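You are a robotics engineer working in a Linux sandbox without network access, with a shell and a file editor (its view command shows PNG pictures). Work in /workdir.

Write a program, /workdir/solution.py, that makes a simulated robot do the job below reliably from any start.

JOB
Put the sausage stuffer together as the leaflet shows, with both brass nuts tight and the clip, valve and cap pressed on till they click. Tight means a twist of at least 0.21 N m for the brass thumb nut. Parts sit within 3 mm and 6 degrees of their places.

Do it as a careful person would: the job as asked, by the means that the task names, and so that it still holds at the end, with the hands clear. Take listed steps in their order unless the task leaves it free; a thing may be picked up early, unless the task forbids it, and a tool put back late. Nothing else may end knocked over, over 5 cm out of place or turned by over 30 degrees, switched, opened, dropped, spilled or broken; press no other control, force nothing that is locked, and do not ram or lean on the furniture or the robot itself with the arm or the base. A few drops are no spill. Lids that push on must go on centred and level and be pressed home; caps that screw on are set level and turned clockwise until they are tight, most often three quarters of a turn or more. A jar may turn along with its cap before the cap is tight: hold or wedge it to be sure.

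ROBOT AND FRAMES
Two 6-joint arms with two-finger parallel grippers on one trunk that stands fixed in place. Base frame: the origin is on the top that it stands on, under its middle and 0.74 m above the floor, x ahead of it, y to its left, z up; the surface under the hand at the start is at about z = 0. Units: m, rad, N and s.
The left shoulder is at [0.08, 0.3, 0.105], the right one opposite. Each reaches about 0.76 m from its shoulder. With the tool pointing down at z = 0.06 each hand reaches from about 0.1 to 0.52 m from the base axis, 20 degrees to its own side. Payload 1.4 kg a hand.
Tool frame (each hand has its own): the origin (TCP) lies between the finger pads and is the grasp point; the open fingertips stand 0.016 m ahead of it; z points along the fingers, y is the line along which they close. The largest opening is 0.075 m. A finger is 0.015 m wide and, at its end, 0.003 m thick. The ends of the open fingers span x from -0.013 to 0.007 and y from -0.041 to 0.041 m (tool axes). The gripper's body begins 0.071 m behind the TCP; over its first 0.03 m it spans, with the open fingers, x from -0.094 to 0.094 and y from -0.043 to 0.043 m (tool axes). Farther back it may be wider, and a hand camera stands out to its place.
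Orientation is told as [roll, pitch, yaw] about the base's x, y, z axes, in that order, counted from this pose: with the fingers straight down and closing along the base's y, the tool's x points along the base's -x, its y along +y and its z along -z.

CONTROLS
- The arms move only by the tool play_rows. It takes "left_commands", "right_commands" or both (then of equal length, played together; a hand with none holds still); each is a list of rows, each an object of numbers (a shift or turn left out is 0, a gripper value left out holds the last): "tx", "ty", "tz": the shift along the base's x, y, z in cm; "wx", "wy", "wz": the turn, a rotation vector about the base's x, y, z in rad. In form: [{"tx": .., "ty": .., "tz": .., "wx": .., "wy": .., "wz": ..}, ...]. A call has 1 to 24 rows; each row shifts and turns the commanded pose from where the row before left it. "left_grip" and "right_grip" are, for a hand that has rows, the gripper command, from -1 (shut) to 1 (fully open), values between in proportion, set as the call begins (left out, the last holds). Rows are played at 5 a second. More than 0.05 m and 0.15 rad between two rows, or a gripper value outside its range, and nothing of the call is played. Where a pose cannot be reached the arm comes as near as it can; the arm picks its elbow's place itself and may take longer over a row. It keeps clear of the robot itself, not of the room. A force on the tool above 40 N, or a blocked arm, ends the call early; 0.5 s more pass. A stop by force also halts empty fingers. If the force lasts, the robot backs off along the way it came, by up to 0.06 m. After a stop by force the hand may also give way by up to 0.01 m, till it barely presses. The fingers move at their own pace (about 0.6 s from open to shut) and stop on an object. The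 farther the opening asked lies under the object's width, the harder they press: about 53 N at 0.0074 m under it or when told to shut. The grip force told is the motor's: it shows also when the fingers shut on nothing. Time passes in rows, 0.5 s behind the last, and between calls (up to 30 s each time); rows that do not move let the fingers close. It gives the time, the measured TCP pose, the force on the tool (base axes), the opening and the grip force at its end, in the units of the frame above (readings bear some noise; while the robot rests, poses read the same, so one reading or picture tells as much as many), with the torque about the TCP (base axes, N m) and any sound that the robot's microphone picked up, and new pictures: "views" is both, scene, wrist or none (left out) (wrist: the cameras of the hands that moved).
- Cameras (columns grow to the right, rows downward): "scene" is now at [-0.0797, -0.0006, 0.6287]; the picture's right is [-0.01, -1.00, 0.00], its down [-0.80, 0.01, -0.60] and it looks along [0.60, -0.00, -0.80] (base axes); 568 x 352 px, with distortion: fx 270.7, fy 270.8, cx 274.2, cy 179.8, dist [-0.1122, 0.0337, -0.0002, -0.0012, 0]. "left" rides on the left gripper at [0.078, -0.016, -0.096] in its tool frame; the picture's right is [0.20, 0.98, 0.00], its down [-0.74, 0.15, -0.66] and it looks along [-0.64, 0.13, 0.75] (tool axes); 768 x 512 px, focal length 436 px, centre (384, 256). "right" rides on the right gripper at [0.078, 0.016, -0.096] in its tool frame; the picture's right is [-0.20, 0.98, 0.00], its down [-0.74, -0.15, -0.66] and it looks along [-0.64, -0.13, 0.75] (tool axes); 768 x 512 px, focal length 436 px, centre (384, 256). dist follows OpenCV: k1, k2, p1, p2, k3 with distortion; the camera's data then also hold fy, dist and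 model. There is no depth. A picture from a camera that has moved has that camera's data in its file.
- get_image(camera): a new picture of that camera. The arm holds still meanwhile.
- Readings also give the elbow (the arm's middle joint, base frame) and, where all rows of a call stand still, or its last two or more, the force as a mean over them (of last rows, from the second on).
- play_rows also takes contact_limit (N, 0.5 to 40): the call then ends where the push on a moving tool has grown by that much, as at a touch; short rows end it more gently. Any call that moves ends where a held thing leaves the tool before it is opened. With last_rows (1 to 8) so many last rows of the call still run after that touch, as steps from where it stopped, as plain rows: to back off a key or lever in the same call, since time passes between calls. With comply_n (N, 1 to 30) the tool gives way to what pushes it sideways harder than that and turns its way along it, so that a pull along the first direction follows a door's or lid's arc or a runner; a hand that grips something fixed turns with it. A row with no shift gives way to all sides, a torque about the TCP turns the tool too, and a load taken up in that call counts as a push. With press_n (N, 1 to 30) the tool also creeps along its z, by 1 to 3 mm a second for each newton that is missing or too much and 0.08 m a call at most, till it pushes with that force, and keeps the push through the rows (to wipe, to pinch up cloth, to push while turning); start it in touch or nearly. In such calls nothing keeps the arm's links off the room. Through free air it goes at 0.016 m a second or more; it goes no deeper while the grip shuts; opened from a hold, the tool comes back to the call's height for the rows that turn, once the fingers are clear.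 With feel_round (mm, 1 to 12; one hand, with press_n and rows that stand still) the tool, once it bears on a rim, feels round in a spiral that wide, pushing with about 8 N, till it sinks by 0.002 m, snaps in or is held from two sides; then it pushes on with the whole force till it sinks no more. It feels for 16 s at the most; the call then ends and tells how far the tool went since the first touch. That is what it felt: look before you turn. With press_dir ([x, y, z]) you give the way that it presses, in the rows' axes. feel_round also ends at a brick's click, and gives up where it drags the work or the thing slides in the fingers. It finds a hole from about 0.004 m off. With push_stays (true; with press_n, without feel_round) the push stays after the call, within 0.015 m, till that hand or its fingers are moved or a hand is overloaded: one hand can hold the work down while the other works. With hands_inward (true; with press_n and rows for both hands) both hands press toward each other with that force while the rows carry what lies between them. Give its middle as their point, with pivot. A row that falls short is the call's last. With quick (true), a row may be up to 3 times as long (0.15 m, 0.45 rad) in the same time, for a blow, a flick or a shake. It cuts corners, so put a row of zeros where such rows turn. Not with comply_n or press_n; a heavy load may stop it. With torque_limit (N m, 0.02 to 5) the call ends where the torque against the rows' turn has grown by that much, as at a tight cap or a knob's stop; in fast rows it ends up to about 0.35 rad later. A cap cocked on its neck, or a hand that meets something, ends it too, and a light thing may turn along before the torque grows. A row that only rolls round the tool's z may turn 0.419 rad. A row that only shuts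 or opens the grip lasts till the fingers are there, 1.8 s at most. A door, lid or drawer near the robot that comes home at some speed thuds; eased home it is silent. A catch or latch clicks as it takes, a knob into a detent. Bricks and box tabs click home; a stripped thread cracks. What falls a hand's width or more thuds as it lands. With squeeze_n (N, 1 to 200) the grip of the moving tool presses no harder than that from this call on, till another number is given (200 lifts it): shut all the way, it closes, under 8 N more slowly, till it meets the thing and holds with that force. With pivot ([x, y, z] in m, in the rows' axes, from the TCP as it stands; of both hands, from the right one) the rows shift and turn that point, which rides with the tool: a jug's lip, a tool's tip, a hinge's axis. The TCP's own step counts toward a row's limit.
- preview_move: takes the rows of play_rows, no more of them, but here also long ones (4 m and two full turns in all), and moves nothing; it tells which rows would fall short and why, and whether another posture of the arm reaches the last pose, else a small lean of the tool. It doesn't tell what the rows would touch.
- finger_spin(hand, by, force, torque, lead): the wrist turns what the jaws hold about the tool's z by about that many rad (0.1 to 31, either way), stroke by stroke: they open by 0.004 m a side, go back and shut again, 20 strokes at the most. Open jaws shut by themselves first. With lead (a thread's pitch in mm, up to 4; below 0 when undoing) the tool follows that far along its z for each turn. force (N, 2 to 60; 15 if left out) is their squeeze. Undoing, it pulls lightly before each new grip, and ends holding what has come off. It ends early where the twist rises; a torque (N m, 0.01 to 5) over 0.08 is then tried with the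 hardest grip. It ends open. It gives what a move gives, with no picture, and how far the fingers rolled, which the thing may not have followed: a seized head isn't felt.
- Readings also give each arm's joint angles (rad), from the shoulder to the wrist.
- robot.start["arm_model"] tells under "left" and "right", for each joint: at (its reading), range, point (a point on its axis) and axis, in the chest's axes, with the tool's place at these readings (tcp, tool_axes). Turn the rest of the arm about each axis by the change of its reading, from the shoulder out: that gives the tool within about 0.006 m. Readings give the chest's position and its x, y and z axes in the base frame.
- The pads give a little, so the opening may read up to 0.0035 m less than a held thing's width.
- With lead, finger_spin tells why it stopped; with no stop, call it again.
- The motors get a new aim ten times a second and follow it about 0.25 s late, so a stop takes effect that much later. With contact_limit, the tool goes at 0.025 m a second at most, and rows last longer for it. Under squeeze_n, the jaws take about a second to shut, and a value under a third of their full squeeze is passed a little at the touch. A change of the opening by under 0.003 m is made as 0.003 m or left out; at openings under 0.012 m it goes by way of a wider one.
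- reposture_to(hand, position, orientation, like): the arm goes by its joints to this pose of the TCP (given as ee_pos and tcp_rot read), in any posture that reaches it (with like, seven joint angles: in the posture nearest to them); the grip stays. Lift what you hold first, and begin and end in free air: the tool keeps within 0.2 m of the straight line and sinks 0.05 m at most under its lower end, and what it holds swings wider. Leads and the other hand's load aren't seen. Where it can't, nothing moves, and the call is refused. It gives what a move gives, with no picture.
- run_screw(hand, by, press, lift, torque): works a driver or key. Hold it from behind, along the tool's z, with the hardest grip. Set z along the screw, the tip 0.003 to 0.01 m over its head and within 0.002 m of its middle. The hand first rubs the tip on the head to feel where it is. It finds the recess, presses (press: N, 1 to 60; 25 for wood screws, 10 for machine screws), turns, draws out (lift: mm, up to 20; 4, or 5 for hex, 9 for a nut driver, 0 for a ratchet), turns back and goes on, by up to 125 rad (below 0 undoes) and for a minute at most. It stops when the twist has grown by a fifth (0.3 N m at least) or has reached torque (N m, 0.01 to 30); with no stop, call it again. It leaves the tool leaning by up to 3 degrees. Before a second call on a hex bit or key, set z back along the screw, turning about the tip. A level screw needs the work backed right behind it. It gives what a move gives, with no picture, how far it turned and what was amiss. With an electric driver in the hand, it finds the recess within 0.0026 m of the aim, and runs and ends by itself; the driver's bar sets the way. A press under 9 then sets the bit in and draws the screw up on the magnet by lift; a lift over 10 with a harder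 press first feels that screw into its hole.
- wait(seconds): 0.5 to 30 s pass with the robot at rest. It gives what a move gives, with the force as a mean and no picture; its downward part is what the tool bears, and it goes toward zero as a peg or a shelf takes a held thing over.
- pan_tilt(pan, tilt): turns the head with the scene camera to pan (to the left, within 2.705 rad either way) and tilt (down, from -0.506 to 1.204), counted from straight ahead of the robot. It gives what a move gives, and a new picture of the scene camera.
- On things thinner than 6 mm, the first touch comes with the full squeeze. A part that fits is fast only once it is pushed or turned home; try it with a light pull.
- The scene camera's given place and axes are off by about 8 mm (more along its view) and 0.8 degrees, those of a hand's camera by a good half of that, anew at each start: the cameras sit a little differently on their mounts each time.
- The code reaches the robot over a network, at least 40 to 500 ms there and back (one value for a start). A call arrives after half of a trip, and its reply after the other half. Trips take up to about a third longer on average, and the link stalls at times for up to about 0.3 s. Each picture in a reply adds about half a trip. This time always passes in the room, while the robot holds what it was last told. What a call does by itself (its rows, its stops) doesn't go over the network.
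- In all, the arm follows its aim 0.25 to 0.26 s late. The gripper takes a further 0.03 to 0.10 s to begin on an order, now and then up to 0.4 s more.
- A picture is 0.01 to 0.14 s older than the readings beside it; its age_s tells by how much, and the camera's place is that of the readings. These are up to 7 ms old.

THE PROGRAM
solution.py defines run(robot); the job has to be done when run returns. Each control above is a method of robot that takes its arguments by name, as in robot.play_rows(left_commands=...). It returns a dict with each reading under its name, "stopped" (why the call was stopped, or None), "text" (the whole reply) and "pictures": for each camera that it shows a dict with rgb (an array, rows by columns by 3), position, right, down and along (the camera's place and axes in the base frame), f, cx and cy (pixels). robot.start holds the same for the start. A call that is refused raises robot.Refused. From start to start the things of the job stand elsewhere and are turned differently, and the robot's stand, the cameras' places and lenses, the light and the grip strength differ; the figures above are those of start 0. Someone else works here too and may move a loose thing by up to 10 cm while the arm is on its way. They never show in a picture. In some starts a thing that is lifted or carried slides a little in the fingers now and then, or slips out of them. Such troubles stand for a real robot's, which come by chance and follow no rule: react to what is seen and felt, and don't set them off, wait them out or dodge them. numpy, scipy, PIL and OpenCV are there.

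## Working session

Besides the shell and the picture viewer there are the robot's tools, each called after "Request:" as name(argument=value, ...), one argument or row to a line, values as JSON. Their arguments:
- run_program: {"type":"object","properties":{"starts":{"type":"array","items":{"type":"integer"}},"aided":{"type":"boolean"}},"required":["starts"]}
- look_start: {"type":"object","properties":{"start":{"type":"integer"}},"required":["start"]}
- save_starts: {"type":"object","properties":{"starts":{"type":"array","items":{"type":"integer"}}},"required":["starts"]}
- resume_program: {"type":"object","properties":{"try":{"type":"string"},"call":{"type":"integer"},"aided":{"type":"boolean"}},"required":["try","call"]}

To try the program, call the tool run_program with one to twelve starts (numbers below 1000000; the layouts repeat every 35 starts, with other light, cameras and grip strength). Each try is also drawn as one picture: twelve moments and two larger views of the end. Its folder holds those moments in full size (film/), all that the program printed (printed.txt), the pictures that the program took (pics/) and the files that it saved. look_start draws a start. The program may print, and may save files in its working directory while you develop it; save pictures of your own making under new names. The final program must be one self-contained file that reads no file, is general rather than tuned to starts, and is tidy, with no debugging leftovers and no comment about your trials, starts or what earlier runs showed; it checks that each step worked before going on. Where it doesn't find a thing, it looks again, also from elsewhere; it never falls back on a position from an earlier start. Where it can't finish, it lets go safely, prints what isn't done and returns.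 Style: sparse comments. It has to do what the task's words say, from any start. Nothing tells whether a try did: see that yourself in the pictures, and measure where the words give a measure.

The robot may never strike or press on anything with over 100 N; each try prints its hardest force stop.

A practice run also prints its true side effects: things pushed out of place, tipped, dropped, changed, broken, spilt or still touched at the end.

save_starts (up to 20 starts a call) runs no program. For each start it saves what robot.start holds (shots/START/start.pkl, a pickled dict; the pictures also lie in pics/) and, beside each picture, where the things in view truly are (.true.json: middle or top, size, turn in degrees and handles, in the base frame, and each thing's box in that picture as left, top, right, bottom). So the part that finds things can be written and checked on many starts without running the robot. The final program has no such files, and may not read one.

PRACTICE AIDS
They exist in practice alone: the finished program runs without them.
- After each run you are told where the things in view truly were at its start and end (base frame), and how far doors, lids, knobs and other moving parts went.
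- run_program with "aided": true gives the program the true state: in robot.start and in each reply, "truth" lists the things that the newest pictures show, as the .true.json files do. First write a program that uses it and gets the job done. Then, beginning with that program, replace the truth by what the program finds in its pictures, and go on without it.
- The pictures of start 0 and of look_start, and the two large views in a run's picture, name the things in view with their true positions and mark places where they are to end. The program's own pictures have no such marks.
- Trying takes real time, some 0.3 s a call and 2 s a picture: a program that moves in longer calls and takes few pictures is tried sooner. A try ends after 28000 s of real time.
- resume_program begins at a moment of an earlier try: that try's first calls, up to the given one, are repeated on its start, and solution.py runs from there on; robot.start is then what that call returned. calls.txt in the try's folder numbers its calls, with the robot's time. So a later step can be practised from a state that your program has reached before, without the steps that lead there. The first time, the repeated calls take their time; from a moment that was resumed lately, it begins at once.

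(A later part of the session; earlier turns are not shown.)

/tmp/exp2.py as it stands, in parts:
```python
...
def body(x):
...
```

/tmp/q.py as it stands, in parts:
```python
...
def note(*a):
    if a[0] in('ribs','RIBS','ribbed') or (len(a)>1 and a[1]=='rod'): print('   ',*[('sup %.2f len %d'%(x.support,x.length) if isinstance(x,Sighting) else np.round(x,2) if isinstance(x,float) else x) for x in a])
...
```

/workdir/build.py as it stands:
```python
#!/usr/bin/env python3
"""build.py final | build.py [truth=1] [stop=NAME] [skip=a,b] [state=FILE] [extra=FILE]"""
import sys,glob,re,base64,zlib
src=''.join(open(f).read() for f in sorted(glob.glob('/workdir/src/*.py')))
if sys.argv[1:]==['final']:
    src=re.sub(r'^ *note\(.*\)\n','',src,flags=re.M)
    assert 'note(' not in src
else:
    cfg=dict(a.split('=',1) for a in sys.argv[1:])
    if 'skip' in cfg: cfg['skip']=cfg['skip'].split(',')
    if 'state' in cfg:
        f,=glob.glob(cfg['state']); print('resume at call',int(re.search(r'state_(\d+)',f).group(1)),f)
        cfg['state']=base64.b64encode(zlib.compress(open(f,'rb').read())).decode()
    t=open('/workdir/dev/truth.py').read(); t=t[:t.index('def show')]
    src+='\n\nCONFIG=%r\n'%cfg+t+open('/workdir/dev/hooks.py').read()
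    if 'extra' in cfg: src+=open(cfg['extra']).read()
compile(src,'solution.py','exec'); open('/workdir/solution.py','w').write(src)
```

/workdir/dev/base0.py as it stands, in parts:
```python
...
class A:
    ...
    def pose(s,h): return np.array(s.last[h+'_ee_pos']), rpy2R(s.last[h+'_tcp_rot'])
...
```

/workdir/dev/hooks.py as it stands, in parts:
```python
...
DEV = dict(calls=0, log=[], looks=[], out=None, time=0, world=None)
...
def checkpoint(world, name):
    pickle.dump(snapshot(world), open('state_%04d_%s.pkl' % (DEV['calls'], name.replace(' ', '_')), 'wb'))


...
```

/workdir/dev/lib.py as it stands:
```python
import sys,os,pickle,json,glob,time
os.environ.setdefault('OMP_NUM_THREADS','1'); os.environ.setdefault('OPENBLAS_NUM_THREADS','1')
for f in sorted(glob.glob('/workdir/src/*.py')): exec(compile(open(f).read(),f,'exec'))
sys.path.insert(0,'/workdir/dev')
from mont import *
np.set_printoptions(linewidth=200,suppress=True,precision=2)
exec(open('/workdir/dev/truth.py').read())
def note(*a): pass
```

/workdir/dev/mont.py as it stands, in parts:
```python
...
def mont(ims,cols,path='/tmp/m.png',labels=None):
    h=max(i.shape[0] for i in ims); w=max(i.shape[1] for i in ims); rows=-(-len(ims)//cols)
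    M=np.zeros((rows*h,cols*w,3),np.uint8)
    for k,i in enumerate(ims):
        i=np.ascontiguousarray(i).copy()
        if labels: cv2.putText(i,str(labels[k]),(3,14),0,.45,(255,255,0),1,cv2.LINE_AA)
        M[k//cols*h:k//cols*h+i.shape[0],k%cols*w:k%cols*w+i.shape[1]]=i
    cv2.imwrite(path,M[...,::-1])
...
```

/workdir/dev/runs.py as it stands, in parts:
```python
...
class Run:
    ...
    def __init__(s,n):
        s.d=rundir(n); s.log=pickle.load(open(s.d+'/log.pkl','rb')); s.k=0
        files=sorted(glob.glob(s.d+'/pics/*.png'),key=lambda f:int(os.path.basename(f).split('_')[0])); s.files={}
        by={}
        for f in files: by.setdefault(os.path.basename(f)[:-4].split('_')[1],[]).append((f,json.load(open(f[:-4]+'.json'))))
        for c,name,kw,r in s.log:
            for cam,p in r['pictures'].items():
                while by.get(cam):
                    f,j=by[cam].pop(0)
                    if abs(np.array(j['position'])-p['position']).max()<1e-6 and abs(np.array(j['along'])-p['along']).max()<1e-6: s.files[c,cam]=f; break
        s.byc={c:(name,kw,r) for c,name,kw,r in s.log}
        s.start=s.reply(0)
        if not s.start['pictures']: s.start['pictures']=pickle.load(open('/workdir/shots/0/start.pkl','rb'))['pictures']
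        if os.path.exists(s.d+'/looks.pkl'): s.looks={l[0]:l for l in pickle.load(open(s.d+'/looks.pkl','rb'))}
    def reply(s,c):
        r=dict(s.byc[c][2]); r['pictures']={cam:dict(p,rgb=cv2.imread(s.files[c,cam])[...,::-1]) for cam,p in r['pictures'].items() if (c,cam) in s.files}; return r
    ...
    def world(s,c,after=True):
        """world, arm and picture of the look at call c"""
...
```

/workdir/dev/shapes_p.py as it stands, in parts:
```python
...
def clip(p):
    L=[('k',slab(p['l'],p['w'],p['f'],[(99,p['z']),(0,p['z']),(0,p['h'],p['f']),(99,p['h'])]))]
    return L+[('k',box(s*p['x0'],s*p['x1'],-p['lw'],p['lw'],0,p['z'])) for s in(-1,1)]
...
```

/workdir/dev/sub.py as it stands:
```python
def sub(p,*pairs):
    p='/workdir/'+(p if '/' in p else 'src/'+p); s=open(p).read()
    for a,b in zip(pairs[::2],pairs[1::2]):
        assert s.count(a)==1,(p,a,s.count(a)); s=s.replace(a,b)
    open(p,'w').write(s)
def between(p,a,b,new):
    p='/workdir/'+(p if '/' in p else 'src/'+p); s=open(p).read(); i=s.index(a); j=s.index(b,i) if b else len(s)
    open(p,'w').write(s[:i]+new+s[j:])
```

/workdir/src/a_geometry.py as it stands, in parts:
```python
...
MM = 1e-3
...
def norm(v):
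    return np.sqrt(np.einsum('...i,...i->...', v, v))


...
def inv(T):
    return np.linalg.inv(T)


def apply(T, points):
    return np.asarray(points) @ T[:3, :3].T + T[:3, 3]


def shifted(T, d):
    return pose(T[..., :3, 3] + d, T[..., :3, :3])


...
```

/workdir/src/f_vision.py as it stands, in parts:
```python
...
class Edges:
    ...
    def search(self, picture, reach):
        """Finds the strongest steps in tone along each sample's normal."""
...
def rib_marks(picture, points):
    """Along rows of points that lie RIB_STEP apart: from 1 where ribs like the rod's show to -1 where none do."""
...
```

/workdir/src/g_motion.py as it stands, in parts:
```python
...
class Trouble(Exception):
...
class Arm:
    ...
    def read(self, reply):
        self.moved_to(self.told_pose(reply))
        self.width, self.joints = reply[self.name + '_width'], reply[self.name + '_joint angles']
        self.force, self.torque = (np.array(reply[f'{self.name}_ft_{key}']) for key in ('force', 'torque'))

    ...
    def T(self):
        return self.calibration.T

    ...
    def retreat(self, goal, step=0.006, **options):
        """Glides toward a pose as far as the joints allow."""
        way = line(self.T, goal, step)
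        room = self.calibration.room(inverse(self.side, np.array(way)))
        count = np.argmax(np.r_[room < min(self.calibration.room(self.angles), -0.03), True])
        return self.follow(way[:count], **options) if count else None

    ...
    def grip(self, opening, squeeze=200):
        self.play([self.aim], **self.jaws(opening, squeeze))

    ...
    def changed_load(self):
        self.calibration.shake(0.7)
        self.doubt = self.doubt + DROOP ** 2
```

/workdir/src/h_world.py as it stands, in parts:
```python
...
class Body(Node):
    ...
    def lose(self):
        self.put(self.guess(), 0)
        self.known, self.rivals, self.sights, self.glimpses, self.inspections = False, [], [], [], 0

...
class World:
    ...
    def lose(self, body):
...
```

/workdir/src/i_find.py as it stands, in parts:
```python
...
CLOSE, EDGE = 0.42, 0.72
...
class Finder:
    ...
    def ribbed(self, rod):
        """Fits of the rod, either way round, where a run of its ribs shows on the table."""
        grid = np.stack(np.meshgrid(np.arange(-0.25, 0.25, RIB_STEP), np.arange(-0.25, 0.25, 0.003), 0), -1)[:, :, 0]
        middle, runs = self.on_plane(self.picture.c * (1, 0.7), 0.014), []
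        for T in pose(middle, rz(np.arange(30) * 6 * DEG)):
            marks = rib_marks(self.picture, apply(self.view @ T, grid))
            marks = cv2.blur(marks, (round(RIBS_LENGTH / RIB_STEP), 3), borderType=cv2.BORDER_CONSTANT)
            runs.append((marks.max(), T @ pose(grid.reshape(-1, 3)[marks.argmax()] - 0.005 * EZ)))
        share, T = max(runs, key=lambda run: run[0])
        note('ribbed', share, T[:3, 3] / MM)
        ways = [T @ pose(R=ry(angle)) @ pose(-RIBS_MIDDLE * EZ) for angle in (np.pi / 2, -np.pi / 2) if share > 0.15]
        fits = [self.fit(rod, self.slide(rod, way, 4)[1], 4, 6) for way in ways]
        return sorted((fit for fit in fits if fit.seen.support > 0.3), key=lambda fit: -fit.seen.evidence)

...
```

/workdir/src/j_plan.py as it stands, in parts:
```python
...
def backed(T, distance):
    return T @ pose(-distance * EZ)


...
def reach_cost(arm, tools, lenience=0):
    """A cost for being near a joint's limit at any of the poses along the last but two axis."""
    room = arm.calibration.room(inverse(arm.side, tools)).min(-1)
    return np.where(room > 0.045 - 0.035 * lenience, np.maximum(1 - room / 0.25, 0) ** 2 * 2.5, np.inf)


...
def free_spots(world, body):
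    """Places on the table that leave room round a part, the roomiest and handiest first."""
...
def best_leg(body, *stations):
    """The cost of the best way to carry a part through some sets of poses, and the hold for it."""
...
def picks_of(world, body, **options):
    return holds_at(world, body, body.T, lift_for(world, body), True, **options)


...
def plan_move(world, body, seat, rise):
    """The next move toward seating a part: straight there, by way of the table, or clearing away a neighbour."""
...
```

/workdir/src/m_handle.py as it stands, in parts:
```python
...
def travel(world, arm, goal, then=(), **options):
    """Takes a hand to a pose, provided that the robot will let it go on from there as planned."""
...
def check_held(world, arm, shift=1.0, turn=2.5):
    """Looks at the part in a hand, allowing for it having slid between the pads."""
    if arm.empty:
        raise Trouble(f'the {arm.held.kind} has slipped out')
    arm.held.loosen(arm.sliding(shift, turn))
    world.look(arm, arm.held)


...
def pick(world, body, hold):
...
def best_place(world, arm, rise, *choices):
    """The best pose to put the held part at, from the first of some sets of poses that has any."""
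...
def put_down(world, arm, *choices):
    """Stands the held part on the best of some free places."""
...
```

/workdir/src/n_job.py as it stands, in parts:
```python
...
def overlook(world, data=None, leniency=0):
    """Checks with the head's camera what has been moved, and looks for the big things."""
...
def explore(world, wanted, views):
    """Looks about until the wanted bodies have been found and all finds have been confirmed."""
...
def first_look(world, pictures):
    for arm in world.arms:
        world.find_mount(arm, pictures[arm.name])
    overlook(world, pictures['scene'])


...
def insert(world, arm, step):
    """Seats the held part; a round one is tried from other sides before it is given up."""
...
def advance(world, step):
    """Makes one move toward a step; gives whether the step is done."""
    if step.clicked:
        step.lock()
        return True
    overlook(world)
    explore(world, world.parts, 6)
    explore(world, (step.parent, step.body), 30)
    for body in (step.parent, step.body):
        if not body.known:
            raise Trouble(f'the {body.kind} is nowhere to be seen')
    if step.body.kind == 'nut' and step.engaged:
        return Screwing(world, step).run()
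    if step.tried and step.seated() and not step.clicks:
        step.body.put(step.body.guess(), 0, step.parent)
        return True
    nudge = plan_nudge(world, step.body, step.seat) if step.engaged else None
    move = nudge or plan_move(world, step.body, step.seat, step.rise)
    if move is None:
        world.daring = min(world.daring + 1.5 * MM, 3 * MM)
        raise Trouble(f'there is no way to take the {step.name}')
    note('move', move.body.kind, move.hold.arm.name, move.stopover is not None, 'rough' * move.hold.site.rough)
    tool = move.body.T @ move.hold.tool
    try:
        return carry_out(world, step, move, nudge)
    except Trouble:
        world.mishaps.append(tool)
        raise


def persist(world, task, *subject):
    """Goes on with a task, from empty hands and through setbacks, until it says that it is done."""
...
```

```bash
cd /workdir && sed -n 130,367p src/j_plan.py; grep -n "RIB" src/*.py | head -20; sed -n '/^def rib_marks/,$p' src/f_vision.py
```

```text
                    best, best_cost = tools[k], cost[k] + 5 * lost.mean()
    return best


class Grasps:
    """All the tool poses, in a part's frame, that pinch it at one of its proper sites, or else its rough ones."""

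    def __init__(self, shape, rough):
        poses, details, sites = [], [], []
        leans, offsets = np.arange(-170, 181, 10), list(itertools.product((-5, -1, 3), (5, 9, 12, 14.5, 17)))
        if rough:
            offsets = list(itertools.product((-5, -1, 3), (9, 12)))
        elif shape.mesh.radius < 0.013:
            offsets = list(itertools.product(np.arange(-7, 6, 1.5), np.arange(9, 18, 1.5)))
        for site, flip, lean in itertools.product(shape.rough_sites if rough else shape.sites,
                                                  (1, -1)[:1 + (len(shape.alike) == 1)],
                                                  leans[abs(leans) <= shape.lean]):
            y = flip * np.asarray(site.axis)
            along = unit(np.cross(y, EZ if abs(y[2]) < 0.99 else EX))
            up = np.cross(along, y)
            z = rot(y * lean * DEG) @ -up
            x = np.cross(y, z)
            face = np.array([u * site.half_length * along + v * site.half_height * up
                             for u in np.linspace(-1, 1, 9) for v in np.linspace(-1, 1, 9)]) @ np.c_[x, z]
            for offset in offsets:
                depth = np.minimum(face + offset - PAD_CORNERS[0], PAD_CORNERS[1] - face - offset).min(1)
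                touch = face[depth > 1.5]
                if len(touch) and np.ptp(touch, axis=0).max() > 3:
                    weak = np.maximum(1 - norm(np.ptp(touch, axis=0)) / 14, 0) + np.maximum(1 - depth.max() / 6, 0)
                    cost = site.cost + 2 * weak ** 2 + (0 if rough else min(abs(lean) / 50, 1.7) ** 2)
                    cost += 0.02 * norm(np.subtract(offset, (-1, 6)))
                    poses.append(pose((site.centre - np.c_[x, z] @ offset) * MM, np.c_[x, y, z]))
                    details.append((site.width * MM, cost))
                    sites.append(site)
        poses, details = np.array(poses), np.array(details)
        keep = np.ones(len(poses), bool)
        for width, distance in itertools.product(set(details[:, 0]), (0, 0.012, 0.03)):
            for k in np.array_split(np.flatnonzero(keep & (details[:, 0] == width)), len(poses) // 200 + 1):
                balls = placed_balls(backed(poses[k], distance), hand_balls(round(self.opening(width) / MM)))
                keep[k] = (shape.distance(balls[..., :3]) - balls[..., 3]).min(1) > 2 * MM
        self.poses, self.widths, self.costs = poses[keep], *details[keep].T
        self.sites = list(itertools.compress(sites, keep))

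    @staticmethod
    def opening(width):
        return min(width + 0.014, FULL_OPENING)


@functools.lru_cache()
def grasps_of(shape, rough):
    return Grasps(shape, rough)


class Holds:
    """What it costs to take or leave a part at some poses with each grasp; collisions are checked on demand."""

    def __init__(self, world, arm, body, grasps, parts, rise, picking, ignore=()):
        self.world, self.arm, self.grasps, self.rise, self.picking = world, arm, grasps, rise, picking
        self.lenience = arm.held is body
        self.backs, self.ignore = (0.012, 0.035, APPROACH) if picking else (0.012, 0.04), (body, *ignore)
        upward = np.einsum('pi,hij->phj', parts[:, 2, :3], grasps.poses[:, :3]) + parts[:, None, 2, 3:] * (0, 0, 0, 1)
        lowest = (upward[..., [0, 2, 3]] @ HAND_CORNERS.T).min(-1) - abs(upward[..., 1]) * (grasps.widths / 2 + 0.008)
        rows, columns = np.nonzero((upward[..., 2] < -0.15) & (lowest > LEAST_GAP - 3 * MM * self.lenience))
        tools, cost = parts[rows] @ grasps.poses[columns], np.full(lowest.shape, np.inf, np.float16)
        stations = np.stack([tools, shifted(tools, rise), backed(tools, self.backs[-1])], 1)
        cost[rows, columns] = (reach_cost(arm, stations, self.lenience) + 0.5 * (1 + upward[rows, columns, 2])
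                               + mishap_cost(world, tools))
        self.usable = np.union1d(np.flatnonzero(np.isfinite(cost).any(1)), [0])
        self.parts, self.cost, self.least = parts[self.usable], cost[self.usable], cost.min(0)
        self.checked = np.zeros(self.cost.shape, bool)

    def gaps(self, tools, width, opening):
        stations = [(backed(tools, d), opening) for d in (0, *self.backs)]
        stations += [(shifted(tools, t * self.rise), width) for t in (0.5, 1)]
        gap, parked = np.full(len(tools), FAR), [forward(-self.arm.side, PARKED)]
        credit, taper = (self.world.daring, 12) if self.picking else (0.7 * MM, 30)
        for poses, jaws in stations:
            left = gap > -2 * MM * self.lenience
            if left.any():
                gap[left] = np.minimum(gap[left], credit + self.world.clearance(
                    self.arm, poses[left], jaws, ignore=self.ignore, others=parked, taper=taper))
        return gap

    def confirm(self, rows, columns):
        fresh, widths = ~self.checked[rows, columns], self.grasps.widths[columns]
        for width in set(widths[fresh]):
            k = fresh & (widths == width)
            tools = self.parts[rows[k]] @ self.grasps.poses[columns[k]]
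            if self.picking:
                cost = gap_cost(self.gaps(tools, width, Grasps.opening(width)))
                tight = cost > 1.5
                cost[tight] = np.minimum(cost[tight], 1.5 + gap_cost(self.gaps(tools[tight], width, width + NARROW)))
            else:
                cost = gap_cost(self.gaps(tools, width, width + RELEASE), self.lenience)
            self.cost[rows[k], columns[k]] += cost + clutter_cost(self.world, tools, width)
        self.checked[rows, columns] = True
        self.least[columns] = self.cost[:, columns].min(0)


def cheapest(*ends):
    """The grasp that costs least at all ends together: its cost, its index and the pose to use at the first end."""
    while True:
        total = ends[0].grasps.costs + sum(end.least for end in ends)
        order = np.argsort(total)[:min(24, np.isfinite(total).sum())]
        if not len(order):
            return np.inf, None, None
        rows = [end.cost[:, order].argmin(0) for end in ends]
        if all(end.checked[r[0], order[0]] for end, r in zip(ends, rows)):
            return total[order[0]], order[0], ends[0].usable[rows[0][0]]
        for end, r in zip(ends, rows):
            end.confirm(r, order)


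def free_spots(world, body):
    """Places on the table that leave room round a part, the roomiest and handiest first."""
    across = world.midline + np.arange(-0.42, 0.43, 0.02)
    spots = np.array(list(itertools.product(np.arange(0.14, 0.53, 0.02), across, [0.01])))
    room = np.min([norm(spots[:, :2] - shoulder(side)[:2]) - 0.11 for side in (1, -1)], 0)
    room = np.minimum(room, ground_value(ndimage.distance_transform_edt(world.relief == 0) * GROUND_CELL, spots) - 0.02)
    for other in world.bodies:
        if other.known and other is not body:
            room = np.minimum(room, cKDTree(apply(other.T, other.shape.cloud)[:, :2]).query(spots[:, :2])[0])
    offsets = body.shape.cloud - body.shape.mesh.centre
    spare, chosen = room - max(norm(offsets @ rest[:2, :3].T).max() for rest in body.shape.rests), []
    for k in np.argsort(0.1 * abs(spots[:, 0] - 0.3) + 0.02 * abs(spots[:, 1]) - np.minimum(spare, 0.05)):
        if spare[k] > 0.015 and all(norm(spots[k] - c) > 0.075 for c in chosen):
            chosen.append(spots[k])
    return np.array(chosen[:12]).reshape(-1, 3) * (1, 1, 0)


def resting_poses(shape, spots, rests, step=30):
    poses = []
    for rest in rests:
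        centred = shifted(rest, apply(rest, shape.mesh.centre) * (-1, -1, 0))
        turns = rz(np.arange(0, 1 if shape.round and abs(rest[2, 2]) > 0.9 else 360, step) * DEG)
        poses += [pose(spot, R) @ centred for spot in spots for R in turns]
    return np.array(poses).reshape(-1, 4, 4)


def best_leg(body, *stations):
    """The cost of the best way to carry a part through some sets of poses, and the hold for it."""
    cost, grasp, row, start = min(((*cheapest(*ends), ends[0]) for ends in zip(*stations)), key=lambda leg: leg[0])
    if grasp is None:
        return np.inf, None
    turn = body.shape.alike[row % len(body.shape.alike)]
    return cost, Hold(start.arm, turn @ start.grasps.poses[grasp], start.grasps.sites[grasp], turn)


def all_alike(body, poses):
    return (poses.reshape(-1, 1, 4, 4) @ body.shape.alike).reshape(-1, 4, 4)


def holds_at(world, body, T, rise, picking, rough=False, ignore=()):
    grasps = grasps_of(body.shape, rough)
    return [Holds(world, arm, body, grasps, all_alike(body, T), rise, picking, ignore) for arm in world.arms]


def ways_to_leave(body, T):
    """The poses in which a part may be let go to end at a resting pose; a round one settles on its side by itself."""
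    if not body.shape.round or abs(T[2, 2]) > 0.9:
        return T[None]
    angles = dict(nut=(0, -10, 10), rod=(0, -15, 15, -30, 30)).get(body.kind, (0, -25, 25))
    poses = [turned(T, angle * DEG * np.cross(T[:3, 2], EZ), apply(T, body.shape.mesh.centre)) for angle in angles]
    return np.array([shifted(P, (1 * MM - apply(P, body.shape.mesh.vertices)[:, 2].min()) * EZ) for P in poses])


def plan_stopover(world, body, picks, seats=None, rival=(np.inf, None), rough=False):
    """The cheapest move to a free place on the table, counting the way on to the seats, unless a rival is cheaper."""
    shape, journeys = body.shape, []
    if STOPOVER + best_leg(body, picks)[0] + (min(best_leg(body, seats)[0], DEAD_END) if seats else 0) >= rival[0]:
        return rival
    for T in resting_poses(shape, free_spots(world, body), shape.rests if shape.round else shape.rests[:1]):
        ways, there = ways_to_leave(body, T), holds_at(world, body, T, 0.03 * EZ, True)
        leaving = holds_at(world, body, ways, 0.03 * EZ, False, rough) if len(ways) > 1 or rough else there
        journeys.append((ways, (picks, leaving), (there, seats or there)))

    def hope(journey):
        first, second = (min((a.grasps.costs + a.least + b.least).min() for a, b in zip(*leg)) for leg in journey[1:])
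        return STOPOVER + first + min(second, DEAD_END)

    (limit, move), hopes = rival, np.array([hope(journey) for journey in journeys])
    for _ in range(25):
        if not len(hopes) or hopes.min() >= limit:
            break
        k = hopes.argmin()
        ways, first, second = journeys[k]
        cost, hold = best_leg(body, *first)
        cost += STOPOVER + min(best_leg(body, *second)[0], DEAD_END)
        if cost < limit:
            limit, move = cost, Move(body, hold, ways)
        hopes = np.array([hope(journey) if old < limit else old for old, journey in zip(hopes, journeys)])
        hopes[k] = np.inf
    return limit, move


def picks_of(world, body, **options):
    return holds_at(world, body, body.T, lift_for(world, body), True, **options)


def plan_clearing(world, body):
    """A move that takes away a neighbour which keeps the fingers from a part."""
    loose = [other for other in world.known if other.shape.sites and not other.fitted and other is not body]
    loose.sort(key=lambda other: norm(other.middle - body.middle) - other.shape.mesh.radius)
    groups = [group for count in (1, 2) for group in itertools.combinations(loose[:4], count)]
    for group in sorted(groups, key=lambda group: world['rod'] in group):
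        for other in group if best_leg(body, picks_of(world, body, ignore=group))[1] else ():
            move = plan_stopover(world, other, picks_of(world, other))[1]
            if move:
                return move
    return None


def plan_move(world, body, seat, rise):
    """The next move toward seating a part: straight there, by way of the table, or clearing away a neighbour."""
    picks, seats = picks_of(world, body), holds_at(world, body, seat, rise, False)
    cost, hold = best_leg(body, picks, seats)
    cost, move = plan_stopover(world, body, picks, seats, (cost, hold and Move(body, hold, None)))
    clearing = None if best_leg(body, picks)[1] else plan_clearing(world, body)
    if body.shape.rough_sites and not clearing:
        move = plan_stopover(world, body, picks_of(world, body, rough=True), seats, (cost, move), rough=True)[1]
    return clearing or move


def plan_nudge(world, body, seat):
    """The move that takes a part which is part way in by a short way to its seat, if there is one."""
    hold = best_leg(body, holds_at(world, body, body.T, 0 * EZ, True), holds_at(world, body, seat, 0 * EZ, False))[1]
    return hold and Move(body, hold, None)


def lift_for(world, body):
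    """How far a part has to go straight up to come free of where it is."""
    heights = np.arange(0.02, 0.11, 0.005)
    gaps = np.full(len(heights), FAR)
    cloud = apply(body.T, body.shape.cloud) + heights[:, None, None] * EZ
    for other in world.bodies:
        if other.known and other is not body and other.kind != 'leaflet':
            gaps = np.minimum(gaps, other.shape.distance(apply(inv(other.T), cloud)).min(1))
    return (heights[np.argmax(gaps > 6 * MM)] + 0.008) * EZ
src/f_vision.py:13:RIB_STEP, RIBS_MIDDLE, RIBS_LENGTH = 0.8 * MM, 69.5 * MM, 97 * MM
src/f_vision.py:328:    """Along rows of points that lie RIB_STEP apart: from 1 where ribs like the rod's show to -1 where none do."""
src/f_vision.py:339:    heights, close = np.arange(-0.02, 0.16, RIB_STEP), norm(apply(T, pivot)) < 0.16
src/f_vision.py:347:    best = (np.maximum(marks, 0).sum(2) * RIB_STEP - costs).argmax()
src/f_vision.py:351:        return (abs(heights - slides[:, None] - RIBS_MIDDLE) < RIBS_LENGTH / 2) @ shown * RIB_STEP
src/h_world.py:186:            note('RIBS', twist_between(np.eye(4), slip))
src/i_find.py:138:        grid = np.stack(np.meshgrid(np.arange(-0.25, 0.25, RIB_STEP), np.arange(-0.25, 0.25, 0.003), 0), -1)[:, :, 0]
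src/i_find.py:142:            marks = cv2.blur(marks, (round(RIBS_LENGTH / RIB_STEP), 3), borderType=cv2.BORDER_CONSTANT)
src/i_find.py:146:        ways = [T @ pose(R=ry(angle)) @ pose(-RIBS_MIDDLE * EZ) for angle in (np.pi / 2, -np.pi / 2) if share > 0.15]
def rib_marks(picture, points):
    """Along rows of points that lie RIB_STEP apart: from 1 where ribs like the rod's show to -1 where none do."""
    pixels = picture.project(points).astype(np.float32)
    tone = cv2.remap(picture.tones[..., 1], pixels, None, cv2.INTER_LINEAR, borderMode=cv2.BORDER_REPLICATE)
    ripple = tone - cv2.blur(tone, (7, 1))
    before, after = np.roll(ripple, 3, 1), np.roll(ripple, -3, 1)
    alike, power = (cv2.blur(v, (7, 1)) for v in (before * after, (before ** 2 + after ** 2) / 2))
    return np.clip(4 * alike / (power + 0.025 ** 2) - 1.2, -1, 1) * picture.contains(pixels)


def rod_slip(picture, T, pivot, hinge, blockers):
    """How the ribs show a rod to have swung about a hinge and, from close by, to have slid; None if it has not."""
    heights, close = np.arange(-0.02, 0.16, RIB_STEP), norm(apply(T, pivot)) < 0.16
    angles, offsets = np.meshgrid(np.arange(-44, 45, 2), np.arange(-9, 10, 3), indexing='ij')
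    swings = np.array([pose(pivot + offset * MM * np.cross(hinge, EZ), rot(angle * DEG * hinge)) @ pose(-pivot)
                       for angle, offset in zip(angles.flat, offsets.flat)])
    feet, axes = (T @ swings)[:, None, :3, 3], (T @ swings)[:, None, :3, 2]
    lines = feet + heights[:, None] * axes - 5 * MM * unit(np.cross(axes, np.cross(feet, axes)))
    marks = ndimage.uniform_filter1d(rib_marks(picture, lines).reshape(*angles.shape, -1), 3, axis=1)
    costs = (abs(angles) * (0.8 if close else 0.25) + abs(offsets)) * MM
    best = (np.maximum(marks, 0).sum(2) * RIB_STEP - costs).argmax()

    def ribs(k, slides):
        shown = marks.reshape(angles.size, -1)[k] * ~hidden(lines[k], blockers)
        return (abs(heights - slides[:, None] - RIBS_MIDDLE) < RIBS_LENGTH / 2) @ shown * RIB_STEP

    slides = np.arange(-30, 31) * MM * close
    scores, present = ribs(best, slides) - 0.2 * abs(slides), ribs(costs.argmin(), np.zeros(1))[0]
    note('ribs', angles.flat[best], offsets.flat[best], slides[scores.argmax()] / MM, scores.max() / MM, present / MM)
    if scores.max() > max(0.015, present + costs.flat[best] + (0.004 if close else 0.02)):
        return swings[best] @ pose(slides[scores.argmax()] * EZ)
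    return None
```

```bash
cd /workdir && python3 - <<'E'
import sys; sys.path.insert(0,'dev')
from sub import *
sub('src/i_find.py',
"""            marks = rib_marks(self.picture, apply(self.view @ T, grid))
""",
"""            points = apply(self.view @ T, grid)
            marks = rib_marks(self.picture, points) * (norm(points) < CLOSE + 0.06)
""")
sub('src/n_job.py',
"""    if move is None:
        world.daring""",
"""    if move is None:
        if world.daring > 2 * MM:
            world.lose(step.body)
        world.daring""")
E
cat > dev/x_drop.py <<'E'


def assemble(world, steps):
    first_look(world, world.robot.start['pictures'])
    persist(world, survey)
    rod = world['rod']
    step = world.step = rod.step
    hold = best_leg(rod, picks_of(world, rod))[1]
    pick(world, rod, hold)
    arm = hold.arm
    for spot in free_spots(world, rod):
        goal = shifted(arm.T, (spot - rod.middle) * (1, 1, 0))
        if reach_cost(arm, goal[None, None])[0] < 3:
            break
    travel(world, arm, goal)
    note('DROP', spot)
    arm.grip(0.07)
    arm.held = None
    arm.changed_load()
    arm.retreat(backed(arm.T, 0.06), 0.004)
    world.lose(rod)
    step.tried = True
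    checkpoint(world, 'dropped')
    seat = world['frame'].T @ pose((0, 0, 0.0993))

    def take(world, step):
        overlook(world)
        explore(world, [rod], 30)
        if not rod.known:
            raise Trouble('not found')
        print('rod', rod.middle, 'at', DEV['time'])
        move = plan_move(world, rod, seat, step.rise)
        if move is None:
            raise Trouble('no way')
        note('move', move.body.kind, move.hold.arm.name, move.stopover is not None)
        pick(world, move.body, move.hold)
        if move.stopover is not None:
            put_down(world, move.hold.arm, move.stopover)
            return False
        arm = move.hold.arm
        travel(world, arm, shifted(best_place(world, arm, step.rise, seat), step.rise) @ inv(rod.local))
        check_held(world, arm)
        print('held', rod.middle, rod.T[:3, 2])
        raise KeyboardInterrupt
    persist(world, take, step)
E
./build.py setbacks=4 extra=dev/x_drop.py && df -h /workdir | tail -1
```

```text
/dev/vda        252G  3.1G   79G   4% /
```

Request:
run_program(
  starts=[12,13,14,15],
)

```text
start 12: the program ran to its end; ended at 1716 s after 956 calls; force stops 0; side effects: none; picture: runs/039_start12/film.png
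truly, at the start (base frame, m): stuffer frame middle [0.345, 0.057, 0.086], turned -89.0 degrees; drip pan middle [0.388, 0.44, 0.007], turned -89.0 degrees; filled barrel middle [0.425, 0.221, 0.048], turned -92.0 degrees; stuffing horn middle [0.271, 0.289, 0.012], turned -89.0 degrees; piston middle [0.481, 0.39, 0.018], turned -8.0 degrees; gear yoke middle [0.286, -0.17, 0.023], turned -19.0 degrees; toothed rod middle [0.444, -0.099, 0.075], turned -83.0 degrees; crank middle [0.207, -0.305, 0.01], turned 164.0 degrees; horn clip middle [0.315, 0.374, 0.009], turned 25.0 degrees; air valve middle [0.377, -0.269, 0.007], turned -173.0 degrees; brass thumb nut middle [0.322, -0.311, 0.009], turned 77.0 degrees; brass thumb nut middle [0.451, -0.192, 0.019], turned -19.0 degrees; rod cap middle [0.491, -0.253, 0.021], turned 58.0 degrees; parts board middle [0.457, -0.203, 0.017], turned -83.0 degrees; drying arm middle [0.398, -0.497, 0.019], turned -90.0 degrees; drying arm middle [0.438, -0.497, 0.019], turned -90.0 degrees
truly, at the end (base frame, m): stuffer frame middle [0.345, 0.057, 0.086], turned -89.0 degrees; drip pan middle [0.388, 0.44, 0.007], turned -89.0 degrees; filled barrel middle [0.425, 0.221, 0.048], turned -92.0 degrees; stuffing horn middle [0.271, 0.289, 0.012], turned -89.0 degrees; piston middle [0.481, 0.39, 0.018], turned -8.0 degrees; gear yoke middle [0.286, -0.17, 0.023], turned -19.0 degrees; toothed rod middle [0.162, 0.079, 0.065], turned -83.0 degrees; crank middle [0.207, -0.305, 0.01], turned 164.0 degrees; horn clip middle [0.315, 0.374, 0.009], turned 25.0 degrees; air valve middle [0.377, -0.269, 0.007], turned -173.0 degrees; brass thumb nut middle [0.322, -0.311, 0.009], turned 77.0 degrees; brass thumb nut middle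 [0.451, -0.192, 0.019], turned -19.0 degrees; rod cap middle [0.491, -0.253, 0.021], turned 58.0 degrees; drying arm middle [0.278, -0.497, 0.019], turned -90.0 degrees; drying arm middle [0.318, -0.497, 0.019], turned -90.0 degrees; drying arm middle [0.358, -0.497, 0.019], turned -90.0 degrees
survey 216s 15 views
Not done, as not found: drip pan, barrel, horn, clip, piston, valve, yoke, first nut, second nut, rod, cap, crank
calls 956 robot 1716s real 1396s cpu 166s MB 364

start 13: the program ran to its end; ended at 1673 s after 929 calls; force stops 0; side effects: none; picture: runs/039_start13/film.png
truly, at the start (base frame, m): stuffer frame middle [0.357, 0.164, 0.086], turned -95.0 degrees; drip pan middle [0.407, 0.453, 0.007], turned 114.0 degrees; filled barrel middle [0.587, 0.46, 0.048], turned 31.0 degrees; stuffing horn middle [0.242, 0.327, 0.012], turned -92.0 degrees; piston middle [0.159, 0.23, 0.018], turned 103.0 degrees; gear yoke middle [0.274, -0.094, 0.023], turned -81.0 degrees; toothed rod middle [0.446, -0.045, 0.075], turned -92.0 degrees; crank middle [0.613, -0.182, 0.01], turned 64.0 degrees; horn clip middle [0.299, 0.393, 0.009], turned -14.0 degrees; air valve middle [0.356, -0.113, 0.007], turned 82.0 degrees; brass thumb nut middle [0.376, -0.025, 0.009], turned -23.0 degrees; brass thumb nut middle [0.474, -0.248, 0.019], turned -91.0 degrees; rod cap middle [0.336, -0.227, 0.011], turned -140.0 degrees; drying arm middle [0.398, -0.397, 0.019], turned -90.0 degrees; drying arm middle [0.438, -0.397, 0.019], turned -90.0 degrees; drying arm middle [0.358, -0.397, 0.019], turned -90.0 degrees
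truly, at the end (base frame, m): stuffer frame middle [0.357, 0.164, 0.086], turned -95.0 degrees; drip pan middle [0.407, 0.453, 0.007], turned 114.0 degrees; filled barrel middle [0.587, 0.46, 0.048], turned 31.0 degrees; stuffing horn middle [0.242, 0.327, 0.012], turned -92.0 degrees; piston middle [0.159, 0.23, 0.018], turned 103.0 degrees; gear yoke middle [0.274, -0.094, 0.023], turned -81.0 degrees; toothed rod middle [0.143, 0.006, 0.065], turned -91.0 degrees; crank middle [0.613, -0.182, 0.01], turned 64.0 degrees; horn clip middle [0.299, 0.393, 0.009], turned -14.0 degrees; air valve middle [0.356, -0.113, 0.007], turned 82.0 degrees; brass thumb nut middle [0.376, -0.025, 0.009], turned -23.0 degrees; brass thumb nut middle [0.474, -0.247, 0.019], turned -91.0 degrees; rod cap middle [0.336, -0.227, 0.011], turned -140.0 degrees; drying arm middle [0.278, -0.397, 0.019], turned -90.0 degrees; drying arm middle [0.318, -0.397, 0.019], turned -90.0 degrees; drying arm middle [0.358, -0.397, 0.019], turned -90.0 degrees
survey 247s 15 views
Not done, as not found: drip pan, barrel, horn, clip, piston, valve, yoke, first nut, second nut, rod, cap, crank
calls 929 robot 1673s real 1363s cpu 169s MB 380

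start 14: the program ran to its end; ended at 1785 s after 1034 calls; force stops 0; side effects: none; picture: runs/039_start14/film.png
truly, at the start (base frame, m): stuffer frame middle [0.364, -0.063, 0.086], turned 92.0 degrees; drip pan middle [0.176, -0.096, 0.007], turned 58.0 degrees; filled barrel middle [0.294, 0.126, 0.048], turned 86.0 degrees; stuffing horn middle [0.242, 0.236, 0.012], turned -54.0 degrees; piston middle [0.45, 0.211, 0.018], turned -73.0 degrees; gear yoke middle [0.215, -0.255, 0.023], turned 10.0 degrees; toothed rod middle [0.438, -0.22, 0.075], turned -90.0 degrees; horn clip middle [0.361, 0.292, 0.009], turned 51.0 degrees; air valve middle [0.241, -0.343, 0.007], turned -156.0 degrees; brass thumb nut middle [0.343, -0.348, 0.009], turned -92.0 degrees; brass thumb nut middle [0.526, -0.319, 0.009], turned 150.0 degrees; rod cap middle [0.402, 0.08, 0.011], turned -151.0 degrees; parts board middle [0.438, -0.325, 0.017], turned -90.0 degrees; broccoli rabe bundle middle [0.393, 0.455, 0.026], turned 50.0 degrees; broccoli rabe bundle middle [0.323, 0.455, 0.026], turned -20.0 degrees; serving board middle [0.323, 0.525, 0.006], turned -90.0 degrees
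truly, at the end (base frame, m): stuffer frame middle [0.364, -0.063, 0.086], turned 92.0 degrees; drip pan middle [0.176, -0.096, 0.007], turned 58.0 degrees; filled barrel middle [0.294, 0.126, 0.048], turned 86.0 degrees; stuffing horn middle [0.242, 0.236, 0.012], turned -54.0 degrees; piston middle [0.45, 0.211, 0.018], turned -73.0 degrees; gear yoke middle [0.215, -0.255, 0.023], turned 10.0 degrees; toothed rod middle [0.141, 0.098, 0.065], turned -90.0 degrees; crank middle [0.233, -0.446, 0.01], turned 160.0 degrees; horn clip middle [0.361, 0.292, 0.009], turned 51.0 degrees; air valve middle [0.241, -0.343, 0.007], turned -156.0 degrees; brass thumb nut middle [0.343, -0.348, 0.009], turned -92.0 degrees; brass thumb nut middle [0.526, -0.319, 0.009], turned 150.0 degrees; rod cap middle [0.402, 0.08, 0.011], turned -151.0 degrees; broccoli rabe bundle middle [0.253, 0.455, 0.026], turned -90.0 degrees; broccoli rabe bundle middle [0.323, 0.455, 0.026], turned -20.0 degrees; broccoli rabe bundle middle [0.393, 0.455, 0.026], turned 50.0 degrees
survey 250s 15 views
Not done, as not found: drip pan, barrel, horn, clip, piston, valve, yoke, first nut, second nut, rod, cap, crank
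calls 1034 robot 1785s real 1443s cpu 175s MB 383

start 15: the program ran to its end; ended at 2091 s after 1089 calls; force stops 0; side effects: none; picture: runs/039_start15/film.png
truly, at the start (base frame, m): stuffer frame middle [0.368, 0.092, 0.086], turned -108.0 degrees; filled barrel middle [0.441, 0.275, 0.048], turned 179.0 degrees; stuffing horn middle [0.26, 0.264, 0.012], turned -60.0 degrees; piston middle [0.439, 0.425, 0.018], turned 66.0 degrees; gear yoke middle [0.243, -0.151, 0.023], turned 5.0 degrees; toothed rod middle [0.438, -0.12, 0.075], turned -90.0 degrees; crank middle [0.219, -0.349, 0.01], turned -141.0 degrees; horn clip middle [0.526, 0.308, 0.009], turned 76.0 degrees; air valve middle [0.49, -0.234, 0.007], turned -7.0 degrees; brass thumb nut middle [0.381, -0.159, 0.009], turned 137.0 degrees; brass thumb nut middle [0.547, -0.31, 0.009], turned 65.0 degrees; rod cap middle [0.548, -0.25, 0.011], turned -8.0 degrees; parts board middle [0.438, -0.225, 0.017], turned -90.0 degrees; drying arm middle [0.398, -0.497, 0.019], turned -90.0 degrees; drying arm middle [0.438, -0.497, 0.019], turned -90.0 degrees; drying arm middle [0.358, -0.497, 0.019], turned -90.0 degrees
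truly, at the end (base frame, m): stuffer frame middle [0.368, 0.092, 0.086], turned -108.0 degrees; drip pan middle [0.154, 0.409, 0.007], turned 35.0 degrees; filled barrel middle [0.441, 0.275, 0.048], turned 179.0 degrees; stuffing horn middle [0.26, 0.264, 0.012], turned -60.0 degrees; piston middle [0.439, 0.425, 0.018], turned 66.0 degrees; gear yoke middle [0.243, -0.151, 0.023], turned 5.0 degrees; toothed rod middle [0.18, -0.028, 0.065], turned -90.0 degrees; crank middle [0.219, -0.349, 0.01], turned -141.0 degrees; air valve middle [0.49, -0.234, 0.007], turned -7.0 degrees; brass thumb nut middle [0.381, -0.159, 0.009], turned 137.0 degrees; brass thumb nut middle [0.547, -0.31, 0.009], turned 65.0 degrees; rod cap middle [0.548, -0.25, 0.011], turned -8.0 degrees; drying arm middle [0.278, -0.497, 0.019], turned -90.0 degrees; drying arm middle [0.318, -0.497, 0.019], turned -90.0 degrees; drying arm middle [0.358, -0.497, 0.019], turned -90.0 degrees; broccoli rabe bundle middle [0.323, 0.555, 0.026], turned -20.0 degrees
survey 320s 19 views
Not done, as not found: drip pan, barrel, horn, clip, piston, valve, yoke, first nut, second nut, rod, cap, crank
calls 1089 robot 2091s real 1618s cpu 173s MB 372
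```

```bash
cd /workdir && grep -n "rod" src/b_shapes.py; sed -n '/^class Shape/,/^def /p' src/b_shapes.py | head -70; for s in 12 13; do grep -A400 DROP runs/039_start$s/log.txt | grep "search\|DROP" | head -8; done; cat dev/o.py
```

```text
32:        self.corners = np.array(list(itertools.product(*zip(skin.min(0), skin.max(0)))))
120:def rod_shape():
141:        yoke=yoke_shape(), crank=crank_shape(), rod=rod_shape(), board=board_shape(),
class Shape:
    """A part's looks and bulk, the turns that leave it alike, how it can lie and where it can be pinched."""

    def __init__(self, lofts, alike=(UPRIGHT,), rests=(UPRIGHT,), sites=(), lean=180, glare=0.1, key=None, rough=()):
        self.mesh, self.glare = Mesh(lofts), glare * MM
        self.rough_sites = [self.rough_site(axis) for axis in rough]
        self.alike, self.round, self.sites, self.lean = pose(R=np.array(alike)), len(alike) > 4, sites, lean
        self.rests = [pose(-(self.mesh.vertices @ R[2]).min() * EZ, R) for R in rests]
        self.cell = np.clip(self.mesh.radius / 30, 2.5 * MM, 6 * MM)
        skin = self.mesh.surface(self.cell / 2.5)[0]
        self.tree, self.corner = cKDTree(skin), skin.min(0) - 0.08
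        empty = np.ones(np.ceil((skin.max(0) + 0.08 - self.corner) / self.cell).astype(int), bool)
        empty[tuple(((skin - self.corner) / self.cell).astype(int).T)] = False
        self.field = (ndimage.distance_transform_edt(empty) * self.cell).astype(np.float32)
        self.cloud = self.mesh.surface(np.clip(self.mesh.radius / 10, 3 * MM, 8 * MM))[0]
        self.corners = np.array(list(itertools.product(*zip(skin.min(0), skin.max(0)))))
        self.patches = self.mesh.surface(self.mesh.radius / 12)
        self.key, point = key or (lofts[0][0], self.patches[0][self.patches[2] == lofts[0][0]].mean(0) / MM)
        self.key_point = np.multiply(point, MM)

    def rough_site(self, axis):
        """A pinch across the whole part, which may turn it but gets it out of a corner."""
        reach = (self.mesh.vertices - self.mesh.centre) @ axis
        centre = self.mesh.centre + axis * (reach.max() + reach.min()) / 2
        return Site(centre / MM, axis, round(np.ptp(reach) / MM), 3, 3, 5 + 4 * abs(axis[0] * axis[2]), True)

    def angle_between(self, A, B):
        """How far two poses are turned from each other, short of the turns that leave the part alike."""
        traces = np.einsum('nij,ij->n', self.alike[:, :3, :3], A[:3, :3].T @ B[:3, :3])
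        return np.arccos(np.clip(A[:3, 2] @ B[:3, 2] if self.round else (traces.max() - 1) / 2, -1, 1))

    def distance(self, points):
        cells = np.clip(((points - self.corner) / self.cell).astype(int), 0, np.array(self.field.shape) - 1)
        d = self.field[cells[..., 0], cells[..., 1], cells[..., 2]]
        near = d < 2.1 * self.cell
        d[near] = self.tree.query(points[near])[0]
        return d


def frame_shape():
#124 255s DROP [0.16 0.07 0.  ]
#136 280s search [0.44 0.2  0.  ] left
#145 296s search [ 0.28 -0.13  0.  ] right
#150 303s search [0.21 0.01 0.  ] right
#153 306s search [0.39 0.05 0.1 ] right
#162 323s search [0.51 0.15 0.  ] left
#171 339s search [ 0.36 -0.17  0.  ] right
#176 348s search [ 0.55 -0.11  0.  ] right
#128 275s DROP [0.14 0.01 0.  ]
#135 286s search [ 0.27 -0.07  0.  ] right
#144 302s search [0.39 0.16 0.1 ] left
#149 309s search [0.15 0.41 0.  ] left
#155 322s search [0.23 0.02 0.  ] left
#160 330s search [0.61 0.34 0.  ] left
#165 336s search [0.39 0.16 0.1 ] left
#174 355s search [ 0.28 -0.14  0.  ] right
exec(open('/workdir/dev/runs.py').read())
R=Run(sys.argv[1]); ims=[]; lab=[]
for a in sys.argv[2:]:
    c,*k=a.split(':'); k=k[0].split(',') if k else None; plain=c.endswith('p'); full=c.endswith('f'); c=int(c.rstrip('pf'))
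    ims.append(R.overlay(c,k,(640,430),full=full,plain=plain)); lab.append(a)
mont(ims,min(3,len(ims)) if len(ims)!=4 else 2,labels=lab)
```

```bash
cd /workdir && sed -n 120,128p src/b_shapes.py; cat > /tmp/v.py <<'E'
exec(open('/workdir/dev/runs.py').read())
ims=[];lab=[]
for n,p in (('39.12',(0.162,0.079,0.065)),('39.13',(0.143,0.006,0.065)),('39.14',(0.141,0.098,0.065)),('39.15',(0.18,-0.028,0.065))):
    R=Run(n); c0=int(re.search(r'state_(\d+)',glob.glob(R.d+'/state_*dropped.pkl')[0]).group(1)); k=0
    for c in sorted(R.looks):
        if c<c0: continue
        name=R.looks[c][1]; d=R.byc[c][2]['pictures'][name]
        v=np.array(p)-d['position']; z=v@d['along']
        if z<0.05: continue
        px=np.array([v@d['right'],v@d['down']])/z*d['f']+(d['cx'],d['cy'])
        if 30<px[0]<740 and 30<px[1]<480 and norm(v)<0.45:
            im=R.reply(c)['pictures'][name]['rgb']; x,y=np.clip(px-(128,128),0,(512,256)).astype(int)
            ims.append(im[y:y+256,x:x+256]); lab.append('%s #%d %.2f el %d'%(n,c,norm(v),np.degrees(np.arcsin(-v[2]/norm(v))))); k+=1
            if k==5: break
mont(ims,5,labels=lab)
E
python3 /tmp/v.py
```

```text
def rod_shape():
    profile = [(0, 0), (4.5, 0), (4.5, 21), (5.8, 24), (5.8, 115), (6, 116), (6, 129, 1), (0, 129)]
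    return Shape([(STEEL, lathe(profile, n=20))], ALL_ROUND, (ON_SIDE,), [Site((0, 0, 120), EX, 12, 0, 8)], glare=0.4)


def board_shape():
    return Shape([(WOOD, slab(269.6, 67.3, 2, [(150, 0), (0, 0), (0, 10, 1.5), (150, 10)])),
                  (WOOD, lathe([(15.9, 10), (15.9, 34), (5, 34), (5, 10)], at=(-105, 0, 0))),
                  (WOOD, lathe([(8, 10), (8, 17), (3, 17), (3, 10)], at=(-52.5, 0, 0)))], key=(WOOD, (0, 0, 10)))
```

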